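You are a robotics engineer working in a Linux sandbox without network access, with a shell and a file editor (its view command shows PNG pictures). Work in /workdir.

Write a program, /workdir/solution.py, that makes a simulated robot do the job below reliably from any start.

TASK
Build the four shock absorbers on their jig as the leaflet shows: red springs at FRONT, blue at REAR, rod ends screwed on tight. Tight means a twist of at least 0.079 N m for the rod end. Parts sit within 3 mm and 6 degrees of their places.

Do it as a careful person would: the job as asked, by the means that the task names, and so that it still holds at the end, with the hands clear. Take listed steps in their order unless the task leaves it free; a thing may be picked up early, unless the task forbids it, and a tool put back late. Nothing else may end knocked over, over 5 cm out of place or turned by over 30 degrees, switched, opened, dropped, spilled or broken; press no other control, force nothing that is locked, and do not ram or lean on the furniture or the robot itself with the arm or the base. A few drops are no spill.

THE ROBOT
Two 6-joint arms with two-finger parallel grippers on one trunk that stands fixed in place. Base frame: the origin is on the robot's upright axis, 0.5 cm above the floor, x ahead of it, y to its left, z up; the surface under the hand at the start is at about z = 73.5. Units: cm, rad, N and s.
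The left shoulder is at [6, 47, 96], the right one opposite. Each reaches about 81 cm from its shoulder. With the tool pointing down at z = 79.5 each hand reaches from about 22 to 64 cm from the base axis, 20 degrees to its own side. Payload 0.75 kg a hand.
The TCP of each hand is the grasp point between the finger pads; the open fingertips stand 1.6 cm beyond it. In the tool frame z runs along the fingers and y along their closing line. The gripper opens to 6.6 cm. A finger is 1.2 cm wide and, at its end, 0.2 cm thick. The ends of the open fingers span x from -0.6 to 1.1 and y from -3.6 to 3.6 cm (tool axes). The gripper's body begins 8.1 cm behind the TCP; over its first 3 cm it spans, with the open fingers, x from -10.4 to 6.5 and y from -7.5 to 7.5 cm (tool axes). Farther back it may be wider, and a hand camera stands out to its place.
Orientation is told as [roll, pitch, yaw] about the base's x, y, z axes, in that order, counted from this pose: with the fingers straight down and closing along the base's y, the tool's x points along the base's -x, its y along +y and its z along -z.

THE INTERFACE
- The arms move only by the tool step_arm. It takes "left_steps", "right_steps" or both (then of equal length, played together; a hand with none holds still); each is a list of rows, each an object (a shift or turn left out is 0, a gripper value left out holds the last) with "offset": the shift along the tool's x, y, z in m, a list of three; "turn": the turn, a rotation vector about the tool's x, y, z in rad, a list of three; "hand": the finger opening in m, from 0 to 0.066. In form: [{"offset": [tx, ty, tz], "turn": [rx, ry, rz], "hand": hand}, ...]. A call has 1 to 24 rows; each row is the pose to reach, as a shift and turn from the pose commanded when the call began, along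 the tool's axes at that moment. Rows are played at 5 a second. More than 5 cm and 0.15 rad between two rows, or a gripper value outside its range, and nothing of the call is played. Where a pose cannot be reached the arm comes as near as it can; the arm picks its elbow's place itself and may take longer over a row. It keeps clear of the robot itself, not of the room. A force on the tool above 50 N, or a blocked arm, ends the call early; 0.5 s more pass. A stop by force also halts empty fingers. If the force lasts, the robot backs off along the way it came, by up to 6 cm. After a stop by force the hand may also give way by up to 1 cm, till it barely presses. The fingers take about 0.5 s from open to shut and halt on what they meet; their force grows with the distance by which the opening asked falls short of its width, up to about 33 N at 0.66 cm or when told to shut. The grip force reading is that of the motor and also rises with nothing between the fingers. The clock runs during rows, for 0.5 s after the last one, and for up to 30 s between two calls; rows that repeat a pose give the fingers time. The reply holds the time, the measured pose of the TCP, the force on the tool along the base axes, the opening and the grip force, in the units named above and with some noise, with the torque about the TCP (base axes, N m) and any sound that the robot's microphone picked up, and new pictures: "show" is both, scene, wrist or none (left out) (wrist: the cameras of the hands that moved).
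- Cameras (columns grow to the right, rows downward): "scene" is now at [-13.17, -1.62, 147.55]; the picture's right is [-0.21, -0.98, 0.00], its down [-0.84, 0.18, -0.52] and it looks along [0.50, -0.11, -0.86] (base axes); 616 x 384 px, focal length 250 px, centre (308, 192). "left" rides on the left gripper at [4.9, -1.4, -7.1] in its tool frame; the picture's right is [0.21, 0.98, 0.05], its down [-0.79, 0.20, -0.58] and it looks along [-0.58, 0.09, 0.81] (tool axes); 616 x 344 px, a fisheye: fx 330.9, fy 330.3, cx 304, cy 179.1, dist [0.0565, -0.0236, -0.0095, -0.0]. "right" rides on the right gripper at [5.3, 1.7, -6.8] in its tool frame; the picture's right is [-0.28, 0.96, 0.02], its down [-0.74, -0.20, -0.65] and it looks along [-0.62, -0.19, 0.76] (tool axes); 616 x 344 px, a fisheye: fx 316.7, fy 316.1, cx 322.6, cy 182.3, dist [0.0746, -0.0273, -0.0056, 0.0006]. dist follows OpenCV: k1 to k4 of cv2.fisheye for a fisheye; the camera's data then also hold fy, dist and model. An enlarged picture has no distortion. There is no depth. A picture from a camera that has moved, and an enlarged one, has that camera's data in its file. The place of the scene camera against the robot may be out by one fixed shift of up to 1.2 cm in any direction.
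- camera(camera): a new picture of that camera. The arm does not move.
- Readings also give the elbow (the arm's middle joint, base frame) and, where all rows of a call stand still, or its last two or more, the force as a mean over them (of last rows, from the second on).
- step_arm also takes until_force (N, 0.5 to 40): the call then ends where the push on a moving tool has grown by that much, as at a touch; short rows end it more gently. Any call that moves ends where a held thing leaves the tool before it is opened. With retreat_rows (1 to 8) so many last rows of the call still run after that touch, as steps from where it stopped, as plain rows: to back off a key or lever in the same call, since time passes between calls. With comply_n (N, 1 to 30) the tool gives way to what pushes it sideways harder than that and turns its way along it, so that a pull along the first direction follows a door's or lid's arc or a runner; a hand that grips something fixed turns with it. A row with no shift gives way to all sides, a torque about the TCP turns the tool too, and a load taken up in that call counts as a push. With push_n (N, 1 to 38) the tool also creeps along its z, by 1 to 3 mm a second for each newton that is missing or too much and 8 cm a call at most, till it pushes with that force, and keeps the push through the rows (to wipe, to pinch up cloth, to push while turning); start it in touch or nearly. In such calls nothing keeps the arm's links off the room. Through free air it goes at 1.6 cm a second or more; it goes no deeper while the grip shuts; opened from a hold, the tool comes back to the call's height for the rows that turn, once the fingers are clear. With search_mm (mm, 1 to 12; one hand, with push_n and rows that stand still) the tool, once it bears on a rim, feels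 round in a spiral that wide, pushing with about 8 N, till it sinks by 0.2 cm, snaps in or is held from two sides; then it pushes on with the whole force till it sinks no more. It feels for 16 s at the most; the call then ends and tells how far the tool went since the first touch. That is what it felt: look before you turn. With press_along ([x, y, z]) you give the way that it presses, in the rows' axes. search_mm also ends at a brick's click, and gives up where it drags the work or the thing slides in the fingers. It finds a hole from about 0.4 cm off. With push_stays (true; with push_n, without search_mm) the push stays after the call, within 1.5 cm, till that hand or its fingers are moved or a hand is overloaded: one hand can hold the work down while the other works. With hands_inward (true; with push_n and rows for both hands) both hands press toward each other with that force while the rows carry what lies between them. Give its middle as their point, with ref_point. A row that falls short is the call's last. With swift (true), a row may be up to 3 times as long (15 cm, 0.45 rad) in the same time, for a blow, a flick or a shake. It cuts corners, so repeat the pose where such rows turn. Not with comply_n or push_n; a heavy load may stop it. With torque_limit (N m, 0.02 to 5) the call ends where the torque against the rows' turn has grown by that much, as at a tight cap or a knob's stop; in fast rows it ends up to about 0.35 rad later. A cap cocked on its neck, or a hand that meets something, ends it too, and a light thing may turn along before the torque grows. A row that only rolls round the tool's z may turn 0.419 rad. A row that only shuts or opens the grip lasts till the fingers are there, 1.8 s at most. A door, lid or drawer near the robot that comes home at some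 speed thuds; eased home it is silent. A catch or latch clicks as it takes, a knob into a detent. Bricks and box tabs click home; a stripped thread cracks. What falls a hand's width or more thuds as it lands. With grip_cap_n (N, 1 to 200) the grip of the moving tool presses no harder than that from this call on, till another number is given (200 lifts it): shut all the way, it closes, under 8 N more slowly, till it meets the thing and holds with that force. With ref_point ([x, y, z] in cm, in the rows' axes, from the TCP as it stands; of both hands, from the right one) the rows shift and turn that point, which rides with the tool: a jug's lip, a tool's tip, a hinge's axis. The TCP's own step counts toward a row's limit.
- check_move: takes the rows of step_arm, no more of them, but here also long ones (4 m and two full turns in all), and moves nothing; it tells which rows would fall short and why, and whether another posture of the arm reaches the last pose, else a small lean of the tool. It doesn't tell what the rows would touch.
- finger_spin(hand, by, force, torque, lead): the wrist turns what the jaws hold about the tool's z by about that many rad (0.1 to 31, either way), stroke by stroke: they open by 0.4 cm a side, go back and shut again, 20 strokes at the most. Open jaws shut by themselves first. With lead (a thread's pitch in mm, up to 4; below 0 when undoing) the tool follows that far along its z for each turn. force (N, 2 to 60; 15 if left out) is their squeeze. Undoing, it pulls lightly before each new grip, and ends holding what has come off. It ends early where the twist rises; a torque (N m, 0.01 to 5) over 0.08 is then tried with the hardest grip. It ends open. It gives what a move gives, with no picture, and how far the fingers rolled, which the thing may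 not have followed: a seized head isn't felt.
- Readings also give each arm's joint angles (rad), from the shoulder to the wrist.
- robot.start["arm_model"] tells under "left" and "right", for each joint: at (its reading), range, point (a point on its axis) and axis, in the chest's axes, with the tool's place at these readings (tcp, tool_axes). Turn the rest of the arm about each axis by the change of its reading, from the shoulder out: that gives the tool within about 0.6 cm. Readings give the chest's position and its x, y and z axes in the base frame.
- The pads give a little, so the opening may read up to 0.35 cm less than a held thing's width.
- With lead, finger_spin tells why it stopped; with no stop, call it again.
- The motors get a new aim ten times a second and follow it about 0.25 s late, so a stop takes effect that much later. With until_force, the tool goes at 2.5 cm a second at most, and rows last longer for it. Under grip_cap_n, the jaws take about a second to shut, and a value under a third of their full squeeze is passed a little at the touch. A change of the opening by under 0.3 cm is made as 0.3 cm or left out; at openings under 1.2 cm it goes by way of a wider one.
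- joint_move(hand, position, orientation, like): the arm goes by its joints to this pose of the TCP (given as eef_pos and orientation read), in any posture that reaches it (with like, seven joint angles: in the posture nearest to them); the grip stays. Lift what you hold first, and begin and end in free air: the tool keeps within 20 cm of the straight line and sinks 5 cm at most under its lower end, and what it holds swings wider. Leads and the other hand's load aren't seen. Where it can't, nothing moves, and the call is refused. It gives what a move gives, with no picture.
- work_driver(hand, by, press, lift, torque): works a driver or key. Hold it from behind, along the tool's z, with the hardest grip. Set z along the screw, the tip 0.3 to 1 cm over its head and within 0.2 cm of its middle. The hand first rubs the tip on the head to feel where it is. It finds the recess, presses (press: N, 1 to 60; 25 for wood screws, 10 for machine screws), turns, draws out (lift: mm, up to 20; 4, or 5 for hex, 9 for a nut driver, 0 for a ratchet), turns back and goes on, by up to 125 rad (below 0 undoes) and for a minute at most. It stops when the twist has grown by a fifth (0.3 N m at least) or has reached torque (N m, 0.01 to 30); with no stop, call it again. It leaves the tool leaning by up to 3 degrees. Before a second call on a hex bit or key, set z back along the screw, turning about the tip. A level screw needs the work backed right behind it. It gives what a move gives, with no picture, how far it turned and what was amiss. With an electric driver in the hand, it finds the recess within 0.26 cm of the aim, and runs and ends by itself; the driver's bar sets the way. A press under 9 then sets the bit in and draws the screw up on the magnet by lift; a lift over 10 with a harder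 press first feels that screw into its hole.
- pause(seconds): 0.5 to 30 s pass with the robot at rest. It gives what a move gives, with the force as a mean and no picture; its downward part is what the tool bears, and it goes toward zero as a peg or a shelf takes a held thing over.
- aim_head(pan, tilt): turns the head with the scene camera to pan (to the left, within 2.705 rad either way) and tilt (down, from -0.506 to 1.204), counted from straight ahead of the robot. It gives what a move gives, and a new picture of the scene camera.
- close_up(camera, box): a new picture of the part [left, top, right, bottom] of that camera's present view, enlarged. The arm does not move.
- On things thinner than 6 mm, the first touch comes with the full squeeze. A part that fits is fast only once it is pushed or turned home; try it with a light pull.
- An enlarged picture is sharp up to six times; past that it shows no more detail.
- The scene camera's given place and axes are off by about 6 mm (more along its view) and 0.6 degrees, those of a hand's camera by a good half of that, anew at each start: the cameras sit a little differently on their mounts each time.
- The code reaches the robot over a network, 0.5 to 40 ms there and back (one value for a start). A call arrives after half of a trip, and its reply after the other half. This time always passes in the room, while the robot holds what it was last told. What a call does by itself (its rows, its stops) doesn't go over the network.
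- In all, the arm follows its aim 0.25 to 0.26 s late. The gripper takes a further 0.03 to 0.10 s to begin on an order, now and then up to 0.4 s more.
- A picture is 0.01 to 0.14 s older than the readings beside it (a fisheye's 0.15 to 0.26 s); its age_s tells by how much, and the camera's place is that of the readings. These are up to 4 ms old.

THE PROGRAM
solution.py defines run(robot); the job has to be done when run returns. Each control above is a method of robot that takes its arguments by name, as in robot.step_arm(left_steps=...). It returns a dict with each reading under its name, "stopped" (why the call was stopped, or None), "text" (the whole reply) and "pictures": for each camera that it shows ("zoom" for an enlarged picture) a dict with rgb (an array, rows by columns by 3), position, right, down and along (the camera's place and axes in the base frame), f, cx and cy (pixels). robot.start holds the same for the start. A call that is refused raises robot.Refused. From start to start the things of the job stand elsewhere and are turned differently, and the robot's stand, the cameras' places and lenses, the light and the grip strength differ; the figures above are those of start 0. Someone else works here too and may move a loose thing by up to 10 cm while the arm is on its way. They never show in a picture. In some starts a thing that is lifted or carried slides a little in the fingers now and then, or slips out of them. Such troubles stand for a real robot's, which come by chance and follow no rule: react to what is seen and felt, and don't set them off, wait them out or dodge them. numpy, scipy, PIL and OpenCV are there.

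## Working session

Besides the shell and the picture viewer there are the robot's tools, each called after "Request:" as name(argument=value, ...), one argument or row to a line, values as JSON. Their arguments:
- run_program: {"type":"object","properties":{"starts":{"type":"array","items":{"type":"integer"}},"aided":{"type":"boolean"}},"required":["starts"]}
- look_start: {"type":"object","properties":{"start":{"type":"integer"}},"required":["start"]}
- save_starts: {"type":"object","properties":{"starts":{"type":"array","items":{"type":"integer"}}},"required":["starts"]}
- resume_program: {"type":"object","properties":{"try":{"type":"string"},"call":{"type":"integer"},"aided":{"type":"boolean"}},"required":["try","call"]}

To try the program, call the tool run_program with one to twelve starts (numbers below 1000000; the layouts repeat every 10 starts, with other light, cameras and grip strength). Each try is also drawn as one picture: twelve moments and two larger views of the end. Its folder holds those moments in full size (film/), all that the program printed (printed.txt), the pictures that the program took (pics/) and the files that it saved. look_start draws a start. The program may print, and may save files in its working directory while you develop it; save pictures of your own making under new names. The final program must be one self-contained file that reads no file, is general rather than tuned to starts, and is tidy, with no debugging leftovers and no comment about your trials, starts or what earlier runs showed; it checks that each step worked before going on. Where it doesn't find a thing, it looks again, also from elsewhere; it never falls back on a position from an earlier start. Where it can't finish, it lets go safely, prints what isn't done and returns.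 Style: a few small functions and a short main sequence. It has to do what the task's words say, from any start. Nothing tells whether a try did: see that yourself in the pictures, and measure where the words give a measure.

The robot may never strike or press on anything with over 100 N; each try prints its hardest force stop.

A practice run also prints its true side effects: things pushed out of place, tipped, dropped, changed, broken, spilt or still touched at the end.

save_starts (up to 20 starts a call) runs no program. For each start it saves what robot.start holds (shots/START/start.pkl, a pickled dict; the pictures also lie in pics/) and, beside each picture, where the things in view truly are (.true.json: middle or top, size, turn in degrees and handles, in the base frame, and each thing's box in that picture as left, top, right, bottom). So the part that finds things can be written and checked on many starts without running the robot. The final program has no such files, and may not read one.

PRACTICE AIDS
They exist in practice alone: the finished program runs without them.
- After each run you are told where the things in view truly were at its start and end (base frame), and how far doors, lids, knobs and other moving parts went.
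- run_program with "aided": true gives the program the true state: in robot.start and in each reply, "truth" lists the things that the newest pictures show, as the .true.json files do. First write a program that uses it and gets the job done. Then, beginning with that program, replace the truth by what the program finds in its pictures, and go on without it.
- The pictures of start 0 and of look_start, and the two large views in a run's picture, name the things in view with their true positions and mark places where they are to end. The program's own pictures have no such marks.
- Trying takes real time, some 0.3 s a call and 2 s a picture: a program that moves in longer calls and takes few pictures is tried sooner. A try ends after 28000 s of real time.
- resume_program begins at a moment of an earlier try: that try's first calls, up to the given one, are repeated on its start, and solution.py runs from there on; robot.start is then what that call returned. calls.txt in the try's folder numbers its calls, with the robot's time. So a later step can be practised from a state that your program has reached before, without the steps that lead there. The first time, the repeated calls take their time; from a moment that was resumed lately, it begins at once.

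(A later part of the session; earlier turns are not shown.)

```bash
cd /workdir && cat src/78_fitting.py src/80_job.py; cat dev/spy.py dev/m5.py mk.sh dev/ed.py
```

```text
# ---------------------------------------------------------------- fitting parts

# Heights above the jig's plate: where each part's foot comes to sit, and where it has to be steered in.
ROD_TIP = 10.7
SEAT_HEIGHTS = {DAMPER: 0.1, COLLAR: 2.3, RED_SPRING: 3.2, BLUE_SPRING: 3.2, CUP: 8.7, ROD_END: 9.9}
MOUTH_HEIGHTS = {DAMPER: SOCKET_HEIGHT, COLLAR: 7.1, RED_SPRING: 7.1, BLUE_SPRING: 7.1, CUP: ROD_TIP, ROD_END: ROD_TIP}
# How far a part may be left to slide down the damper by itself.
SLIDES = dict.fromkeys(COUNTS, (0,)) | {COLLAR: (0.6, 3.2), RED_SPRING: (0, 1.5), BLUE_SPRING: (0, 1.5)}
FIRST_TURN = 1.3


def seat_of(bench, shape, socket, height=None):
    place = SOCKET_PLACES[socket] + (SEAT_HEIGHTS[shape] if height is None else height) * UP
    return Thing(shape, bench.jig.pose @ pose(place * bench.scale, rot_z(np.pi / 2)), bench.scale)


def way_down(seat, tool, slide=0):
    """The tool poses from above the socket to the one at the seat, and on till the hand is clear."""
    top = (SOCKET_HEIGHT if seat.shape is DAMPER else ROD_TIP) + 1.5
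    rises = (np.array([top, MOUTH_HEIGHTS[seat.shape]]) - SEAT_HEIGHTS[seat.shape]) * seat.scale
    tools = [raised(tool, rise) for rise in (*rises, slide)]
    if seat.shape is ROD_END:
        tools += [moved(tool, turn=-share * FIRST_TURN * UP, about=seat.middle) for share in (0.33, 0.67, 1)]
    return [*tools, backed(tools[-1], 4)]


def seat_wishes(bench, shape, socket):
    """By arm and height, the cost of fitting a part to the socket in each grasp."""
    seat, wishes = seat_of(bench, shape, socket), {}
    for arm, height in itertools.product(bench.arms, PINCHES[shape]):
        room = bench.room(arm, opening(seat), bench.things())
        costs = np.min([grasp_costs(arm, room, seat, height, lambda tool: way_down(seat, tool, slide)) + 0.2 * slide
                        for slide in SLIDES[shape]], axis=0)
        costs += np.inf if shape is ROD_END and height < 1 else 0
        wishes[arm, height] = np.minimum(costs, np.roll(costs, 12, 0)) if shape is DAMPER else costs.min(0)
    return wishes


def plan_fit(bench, arm, socket):
    """The cost, the seat and the slide for fitting the held part."""
    shape = arm.load.shape
    seat, room = seat_of(bench, shape, socket), bench.room(arm, opening(arm.load), bench.things())
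    frames, options = [spun(seat.pose, turn) for turn in ((0, np.pi) if shape is DAMPER else AZIMUTHS)], []
    for slide in SLIDES[shape]:
        costs = np.array([strain(arm, room, way_down(seat, carrying(arm, frame), slide)) for frame in frames])
        costs += sum(0.01 * np.roll(np.minimum(costs, WORST), step) for step in range(-4, 5))
        options += [(cost + 0.2 * slide, seat.at(frame), slide) for cost, frame in zip(costs, frames)]
    return least(options)


def sight_mouth(bench, arm, camera, socket, mouth):
    """The held part, the mouth that it is to enter and how well they show, as one of the hand cameras sees them."""
    held, stack, hands = arm.held, bench.stacks[socket], [arm.fingers, camera.fingers]
    view = camera.look((mouth + held.point(min(held.shape.height, 3))) / 2, 3.6 if stack else 5)
    held, share = find_held(view, held, 0.3 if camera is arm else 0.8, hands + stack)
    change, radius = pose(held.middle - arm.held.middle), 0.6
    for landmark in stack[2:][-1:] + (stack or [bench.jig])[:1]:
        around = [thing.at(change @ thing.pose) for thing in stack if thing is not landmark]
        seen, shown = view.find(landmark.at(change @ landmark.pose), radius, [*hands, held, *around],
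                                sigma=[radius / 3] * 2 + [radius ** 2 / 2] + [0.002] * 3, centre=mouth)
        change, radius, share = seen.pose @ inv(landmark.pose), 0.15, min(share, shown)
    return held, apply(change, mouth), share


def find_mouth(bench, arm, socket, height):
    """The point of the socket's axis at that height, measured against the held part by both hand cameras."""
    check_grip(arm)
    rough = seat_of(bench, DAMPER, socket, height).point(0)
    weights, sums = np.eye(3) / 0.25 ** 2, (rough - arm.held.point(0)) / 0.25 ** 2
    for camera in (arm, bench.other(arm)):
        held, mouth, share = sight_mouth(bench, arm, camera, socket, rough)
        print("   ", camera.side[0], held.pose[:3, 3] - mouth, round(share, 2), np.degrees(held.pose[:2, 2]).round(), end="")  # dev
        if share > 0.3:
            ray = unit(mouth - camera.camera[:3, 3])
            across = unit(np.cross(ray, UP))
            axes = share * np.array([across / 0.01, np.cross(ray, across) / (0.06 if camera is arm else 0.02), ray / 0.12])
            weights += axes.T @ axes
            sums += axes.T @ axes @ (mouth - held.point(0))
            if camera is arm:
                arm.hold(held)
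    print("  =>", -np.linalg.solve(weights, sums), SPY.n)  # dev
    return arm.held.point(0) + np.linalg.solve(weights, sums)


def wiggle(arm, frame, radius, twist=0.0):
    """Rubs the held part round in a spiral that closes in on the pose."""
    arm.follow([carrying(arm, moved(frame, share * radius * rot_z(15 * share)[:, 0], twist * np.sin(9 * share) * UP))
                for share in np.linspace(1, 0, 20)], free=False)


def steer_in(bench, arm, socket, mouth):
    """Lowers the held part onto its mouth, lifting and aiming again until it goes in. Returns the mouth's pose."""
    shape, axes, drift = arm.load.shape, mouth[:3, :3], np.zeros(3)
    height, depth = MOUTH_HEIGHTS[shape], 0.35 if shape is ROD_END else 0.65
    for _ in range(10):
        arm.settle(carrying(arm, raised(mouth, 0.3)), 0.1, 3)
        mouth = pose(find_mouth(bench, arm, socket, height), axes)
        if norm((arm.held.pose - mouth)[:2, 3]) > 0.15:
            continue
        goal = moved(mouth, -drift - (depth + 0.2) * UP)
        arm.slide(carrying(arm, goal), 0.25, free=False)
        miss = (arm.held.pose - mouth)[:3, 3]
        print("  peck", miss)  # dev
        if miss[2] > -0.6 * depth:
            drift[:2] += 0.5 * np.clip(miss[:2], -0.15, 0.15)
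            wiggle(arm, goal, 0.25, 0.05 * (shape is DAMPER))
            print("  wiggle", (arm.held.pose - mouth)[:3, 3])  # dev
        miss = arm.held.point(0) - find_mouth(bench, arm, socket, height)
        if miss[2] < -0.6 * depth and norm(miss[:2]) < 0.3:
            return pose(arm.held.point(0) - miss, axes)
    raise Setback(f"the {shape.name} does not go in")


def bring(bench, arm, socket, seat):
    """Brings the held part over the socket and steers it in, with the other hand's camera watching from the side."""
    shape, other, path = seat.shape, bench.other(arm), way_down(seat, carrying(arm, seat.pose))
    mouth, top = (path[1] @ arm.load.pose)[:3, 3], SOCKET_HEIGHT if shape is DAMPER else ROD_TIP
    bench.go(arm, raised(path[0], 1))
    side = path[0][:3, 1] * np.sign(path[0][:3, 1] @ (other.shoulder - mouth))
    postures = [q for q in (arm.inverse(tool, arm.posture) for tool in (*path[1:3], backed(path[2], 4))) if q is not None]
    bench.watch(other, mouth, (heading(side), 0.3 if shape is DAMPER else 0.15, 22), postures + [arm.posture])
    inspect_load(arm)
    arm.slide(way_down(seat, carrying(arm, seat.pose))[0])
    tip = pose(find_mouth(bench, arm, socket, top), seat.pose[:3, :3])
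    if MOUTH_HEIGHTS[shape] < top:
        arm.slide(carrying(arm, raised(tip, 0.3)))
    return steer_in(bench, arm, socket, raised(tip, (MOUTH_HEIGHTS[shape] - top) * bench.scale))


def seat_miss(bench, camera, socket, part):
    """How far the part is from its seat, as the camera sees it against what it sits on."""
    stack = bench.stacks[socket]
    base, hands = (stack or [bench.jig])[0], [arm.fingers for arm in bench.arms]
    view = camera.look(seat_of(bench, DAMPER, socket).middle, 7)
    seen, _ = view.find(base, 0.8, [*hands, *stack[1:], part], sigma=[0.3] * 3 + [0.005] * 3, centre=part.middle)
    part, *stack = (thing.at(seen.pose @ inv(base.pose) @ thing.pose) for thing in (part, *stack))
    found, share = view.find(part, 0.6, [*hands, seen, *stack], sigma=[0.1] * 3 + [0.02] * 3)
    print("seat", part.shape.name, socket, found.middle - part.middle, round(share, 2), SPY.n)  # dev
    return found.middle - part.middle if share > 0.3 else np.full(3, np.inf)


def turn_about(arm, tool, axis, start, end, step):
    """Swings the hand clockwise round a vertical axis, between two angles counted from the tool pose."""
    angles = np.linspace(start, end, int(abs(end - start) / step) + 2)[1:]
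    arm.follow([moved(tool, turn=-angle * UP, about=axis) for angle in angles], free=False)


def fit(bench, arm, socket, seat, slide):
    """Lowers the held part into its place, or starts it on the thread, and lets go of it."""
    shape, other = seat.shape, bench.other(arm)
    mouth = bring(bench, arm, socket, seat)
    goal = carrying(arm, raised(mouth, (SEAT_HEIGHTS[shape] - MOUTH_HEIGHTS[shape]) * bench.scale + slide - 0.2))
    if shape is ROD_END:
        bench.park(other)
        turn_about(arm, raised(goal, 0.2), mouth[:3, 3], 0, FIRST_TURN, 0.12)
        seat = seat.at(spun(seat.pose, -FIRST_TURN))
    else:
        arm.slide(goal, 0.5, free=False)
        print("  down", slide, (arm.tool - goal)[:3, 3])  # dev
    leave(arm)
    seat_miss(bench, arm if shape is ROD_END else other, socket, seat)
    bench.stacks[socket].append(seat)


# ---------------------------------------------------------------- screwing

PITCH, THREAD_LENGTH = 0.07, 0.4
# The fingers squeeze so gently that the rod end forces them open at about three times the twist asked for.
SCREWING_SQUEEZE, TIGHT = 14, 0.079


def plan_strokes(bench, part):
    """The arm, the grasp and the angle of the longest easy strokes, short of half a turn."""
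    options = []
    for arm in bench.arms:
        room = bench.room(arm, opening(part), bench.things([part]))
        for azimuth, lean in grid(AZIMUTHS, np.arange(-0.9, 1.3, 0.3)):
            grasp = azimuth, lean, PINCHES[ROD_END][0]
            tools = (hand_at(part, azimuth - angle, *grasp[1:]) for angle in AZIMUTHS[:11])
            costs = strains(arm, room, itertools.chain([backed(hand_at(part, *grasp), 6)], tools))
            costs = np.maximum.accumulate([0, *itertools.takewhile(np.isfinite, costs)])[2:]
            options += [(cost + 4 / angle + 0.2 * abs(lean - 0.1), arm, grasp, angle)
                        for cost, angle in zip(costs, AZIMUTHS) if angle > 1.2]
    if not options:
        raise Setback("no hand has room to turn the rod end")
    return least(options)[1:]


def tighten(bench, socket):
    """Screws the rod end down stroke by stroke, until its twist is felt or forces the fingers open."""
    part = bench.stacks[socket][-1]
    arm, grasp, angle = plan_strokes(bench, part)
    bench.park(bench.other(arm))
    take(bench, arm, part.at(raised(part.pose, THREAD_LENGTH)), grasp, squeeze=SCREWING_SQUEEZE)
    start, axis, twists = hand_at(arm.held, *grasp), arm.held.middle, []
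    for turns in np.arange(0, 9, angle / (2 * np.pi)):
        tool, width = raised(start, -0.1 - min(PITCH * turns, THREAD_LENGTH)), arm.width
        turn_about(arm, tool, axis, 0, angle, 0.3)
        twists.append(arm.twist)
        print("(%.2f %.2f %.2f)" % (width, arm.width, arm.twist), end=" ")  # dev
        if arm.width > width + 0.25 or twists[-1] > np.median(twists) + 2 * TIGHT:
            break
        arm.grip(opening(part))
        turn_about(arm, tool, axis, angle, 0, 0.4)
        arm.grip(0)
        check_grip(arm)
    print("tight", np.degrees(angle), turns, SPY.n)  # dev
    leave(arm)


# ---------------------------------------------------------------- the job

def overview(bench):
    """Looks over the table with the arms out of the way."""
    for arm in bench.arms:
        bench.park(arm)
    survey(bench, bench.head.panorama(WORK_AREA))


def set_up(robot):
    arms = [Arm(robot, side) for side in ("left", "right")]
    for arm in arms:
        arm.jump(parked(arm))
    head = Head(robot)
    return Bench(arms, head, calibrate(arms, head, find_jig(head.panorama(WORK_AREA))))


def handy(bench, shape):
    """Wishes for a grasp that only has to let the part be put down, or the damper be passed on."""
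    def wish(height):
        if shape is DAMPER:
            return np.abs(LEANS - 0.8) if height > 5 else 6.0 * (LEANS < 1)
        return 3.0 * (np.abs(LEANS - 0.05) > 0.9 + 0.05 * height)
    return {(arm, height): wish(height) for arm in bench.arms for height in PINCHES[shape]}


def fetch(bench, shape, wishes):
    """Picks up the part that best meets the wishes and returns the arm. A damper's eye is hidden until then."""
    if shape is DAMPER:
        wishes = {key: wish.mean(0) for key, wish in wishes.items()}
    for part in [part for part in bench.loose if part.shape is shape is ROD_END and part not in bench.examined]:
        bench.loose.remove(part)
        bench.examined.append(examine(bench, part))
        bench.loose.append(bench.examined[-1])
    cost, arm, part, grasp = plan_fetch(bench, [part for part in bench.loose if part.shape is shape], wishes)
    print("fetch", shape.name, round(cost, 2))  # dev
    if arm is None:
        raise Setback(f"no {shape.name} can be picked up")
    pick(bench, arm, part, grasp)
    if shape is DAMPER:
        read_eye(bench, arm)
    return arm


def bring_forward(bench):
    """Moves the parts that the standing shock absorbers would put out of reach to free spots before the jig."""
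    built = [seat_of(bench, shape, socket) for shape in (DAMPER, RED_SPRING, ROD_END) for socket in range(4)]
    for part in [part for part in bench.loose if part.shape is not DAMPER]:
        wishes = handy(bench, part.shape)
        later, unbuilt = (plan_fetch(bench, [part], wishes, bench.things(bench.parts()) + more)[0] for more in (built, []))
        if later > unbuilt + 1.5:
            cost, arm, _, grasp = plan_fetch(bench, [part], wishes)
            print("forward", part.shape.name, part.middle, np.array([later, unbuilt, cost]))  # dev
            if cost + 1.5 < later:
                pick(bench, arm, part, grasp)
                put_down(bench, arm, plan_station(bench, arm, wishes)[1])


def get_ready(bench, shape, socket):
    """Gets a part into a hand in such a way that it can be fitted. Returns the arm and the plan."""
    wishes = seat_wishes(bench, shape, socket)
    enough = min(wish.min() for wish in wishes.values()) + 1
    onward = {key: np.minimum(wishes[key], enough + 1 + detour) for key, detour in handy(bench, shape).items()}
    for passes in range(6):
        arm = next((arm for arm in bench.arms if arm.load), None) or fetch(bench, shape, onward)
        cost, *plan = plan_fit(bench, arm, socket)
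        print("  plan", arm.side, socket, round(cost, 2), round(enough, 2))  # dev
        if cost < enough + WORST * (shape is not DAMPER) + passes:
            return arm, plan
        cost, frame = (np.inf, None) if shape is DAMPER else plan_station(bench, arm, wishes)
        if cost < enough + 2 * WORST:
            put_down(bench, arm, frame)
            continue
        cost, tool, grasp = plan_hand_over(bench, arm, onward)
        print("  hand over", round(cost, 2))  # dev
        if tool is None:
            break
        hand_over(bench, arm, tool, grasp)
    raise Setback(f"no hand gets hold of the {shape.name} so that it can be fitted")


def withdraw(bench, arm):
    """Takes the hand away from what it was working on."""
    arm.rest()
    if arm.width < 0.25:
        arm.load = None
    if arm.load:
        over_jig = gap(arm.held.at(pose([*arm.held.middle[:2], bench.table])).balls, bench.jig.balls) < 0
        clear = bench.table + (ROD_TIP * bench.scale if over_jig and arm.load.shape is not DAMPER else 1) + 2.5
        if arm.held.point(0)[2] < clear - 1:
            arm.slide(raised(arm.tool, clear - arm.held.point(0)[2]), free=False)
    elif gap(arm.fingers.balls, np.vstack([thing.balls for thing in bench.things()])) < 1.5:
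        arm.grip(min(arm.width + 0.8, OPEN_WIDE))
        arm.slide(backed(arm.tool, 4), free=False)


def recover(bench):
    for arm in bench.arms:
        withdraw(bench, arm)
    if not any(arm.load for arm in bench.arms):
        overview(bench)


def put_on(bench, shape, socket):
    if not any(part.shape is shape for part in bench.stacks[socket]):
        if shape is DAMPER and not any(arm.load for arm in bench.arms):
            bring_forward(bench)
        arm, plan = get_ready(bench, shape, socket)
        mark(bench, f"ready {shape.name} {socket}")  # dev
        fit(bench, arm, socket, *plan)
    if shape is ROD_END:
        mark(bench, f"screw {socket}")  # dev
        tighten(bench, socket)


def persist(bench, shape, socket):
    """Puts a part on, starting afresh after each setback."""
    for attempt in range(5):
        try:
            mark(bench, f"{shape.name} {socket} try {attempt}")  # dev
            if attempt or socket == 1:
                recover(bench)
            return put_on(bench, shape, socket)
        except Setback as setback:
            print(f"Setback: {setback}")
            print(traceback.format_exc())  # dev
    raise Setback(f"no {shape.name} could be fitted")


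STEPS = [*itertools.product((DAMPER, COLLAR), (1, 2, 0, 3)), (RED_SPRING, 1), (RED_SPRING, 0), (BLUE_SPRING, 2),
         (BLUE_SPRING, 3), *itertools.product((CUP, ROD_END), (1, 2, 0, 3))]


# ---- development only
import pickle, time, traceback
REC = []; LIMIT = 600; IDLE = 90
import builtins
LOG = open('log.txt', 'w')
def print(*a, **k):
    builtins.print(*a, **k, file=LOG, flush=True)
    if a and isinstance(a[0], str) and a[0].startswith(('Setback', '!', 'Not done', 'real')): builtins.print(str(a[0])[:110], *a[1:], '@', SPY.n, getattr(SPY, '__dict__').get('stage', ''))
def rec(tag, **kw):
    REC.append(dict(tag=tag, call=SPY.n, clock=SPY.clock, **kw))
class Spy:
    def __init__(s, robot):
        s._r = robot; s.start = robot.start; s.Refused = robot.Refused; s.n = 0; s.truth = []; s.clock = 0; s.seen = []; s.calls = []
    def __getattr__(s, name):
        def call(**kw):
            s.last = time.time(); r = getattr(s._r, name)(**kw); s.n += 1; s.clock = r.get('clock', s.clock)
            if r.get('pictures') and r.get('truth') is not None: s.truth = r['truth']; s.seen += r['truth']
            if name == 'close_up': s.cam = kw['camera']
            else: s.calls.append((s.n, name, kw, {k: v for k, v in r.items() if k not in ('pictures', 'truth')}))
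            return r
        return call
def pack(v):
    if not hasattr(v, 'packed'): v.packed = dict(png=cv2.imencode('.jpg', v.rgb, [cv2.IMWRITE_JPEG_QUALITY, 95, cv2.IMWRITE_JPEG_SAMPLING_FACTOR, cv2.IMWRITE_JPEG_SAMPLING_FACTOR_444])[1], f=v.focal, cx=v.centre[0], cy=v.centre[1], camera=v.camera.copy())
    return v.packed
def pt(t): return (t.shape.balls if t.shape.name == 'obstacle' else t.shape.name if t.shape.name != 'fingers' else 2 * abs(t.shape.edges[80, 1]) + .02, t.pose.copy(), t.scale)
_find = View.find
def find_spy(s, thing, radius, others=(), depth=0.0, **o):
    r = _find(s, thing, radius, others, depth, **o)
    rec('find', view=pack(s), cam=SPY.cam, thing=pt(thing), found=pt(r[0]), share=r[1], others=[pt(t) for t in others], radius=radius, depth=depth, o=o, truth=SPY.truth)
    return r
View.find = find_spy
def state(b):
    arms = [{k: (pt(v) if isinstance(v, Thing) else v) for k, v in vars(a).items() if k not in ('robot', 'reply')} for a in b.arms]
    return pickle.dumps(dict(arms=arms, lens=b.head.lens, cam=b.head.whole.camera, jig=pt(b.jig), table=b.table, loose=[pt(t) for t in b.loose], fixtures=[pt(t) for t in b.fixtures], stacks=[[pt(t) for t in s] for s in b.stacks], n=SPY.n, top=b.top, clutter=pt(b.clutter), strips=[pt(t) for t in b.strips]))
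def mark(b, name): SPY.stage = name; rec('mark', name=name, state=state(b)); print('--', name, 'call', SPY.n, 't', round(SPY.clock))
def ut(p): return obstacle(p[0]) if p and isinstance(p[0], np.ndarray) else p and Thing({s.name: s for s in globals().values() if isinstance(s, Shape)}[p[0]] if isinstance(p[0], str) else fingers_shape(p[0]), p[1].copy(), p[2])
def restore(robot, text):
    import base64, zlib
    s = pickle.loads(zlib.decompress(base64.b64decode(text))); b = Bench.__new__(Bench); b.arms = []; SPY.n = s['n']; r = robot.start
    for d in s['arms']:
        a = Arm.__new__(Arm); vars(a).update(d); a.robot = robot; a.load = ut(a.load); a.reply = r; a.lens['rgb'] = np.zeros((344, 616, 3), np.uint8); b.arms.append(a)
    b.head = Head.__new__(Head); b.head.robot = robot; b.head.lens = s['lens']; s['lens']['rgb'] = np.full((384, 616, 3), 128, np.uint8); b.head.whole = View(s['lens'], s['cam'])
    b.jig = ut(s['jig']); b.scale = b.jig.scale; b.table = s['table']; b.loose = [ut(p) for p in s['loose']]; b.fixtures = [ut(p) for p in s['fixtures']]; b.stacks = [[ut(p) for p in x] for x in s['stacks']]
    b.examined = []; b.top = s['top']; b.clutter = ut(s['clutter']); b.strips = [ut(p) for p in s['strips']]
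    return b
def run(robot):
    global SPY
    np.set_printoptions(precision=2, suppress=True, linewidth=200)
    SPY = Spy(robot); t0 = time.time()
    SPY.last = t0
    import threading, _thread, os
    def dog():
        stop = threading.Event()
        while time.time() - SPY.last < IDLE and time.time() - t0 < LIMIT: stop.wait(2)
        _thread.interrupt_main(); stop.wait(20); os._exit(1)
    threading.Thread(target=dog, daemon=True).start()
    try: main(SPY)
    except BaseException: print('!', traceback.format_exc()[-500:])
    finally:
        pickle.dump((REC, SPY.calls), open('log.pkl', 'wb')); print('real time', round(time.time() - t0), 'cpu', round(time.process_time()), 'sim', round(SPY.clock))
LIMIT=3600; IDLE=150
def main(robot):
    b=set_up(robot); REC.clear()
    for shape,k in STEPS: persist(b,shape,k)
    for a in b.arms: b.park(a)
    print('! done')
#!/bin/sh
cd /workdir && cat src/[0-8]*.py dev/spy.py "$@" > solution.py
import glob
def P(p): return p if '/' in p else glob.glob('/workdir/src/%s*.py'%p)[0]
def sub(p,*pairs):
    p=P(p); s=open(p).read()
    for a,b in zip(pairs[::2],pairs[1::2]):
        assert s.count(a)==1,(p,a,s.count(a)); s=s.replace(a,b)
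    open(p,'w').write(s)
def cut(p,a,b,new):
    p=P(p); s=open(p).read(); i=s.index(a); j=s.index(b,i) if b else len(s); open(p,'w').write(s[:i]+new+s[j:])
```

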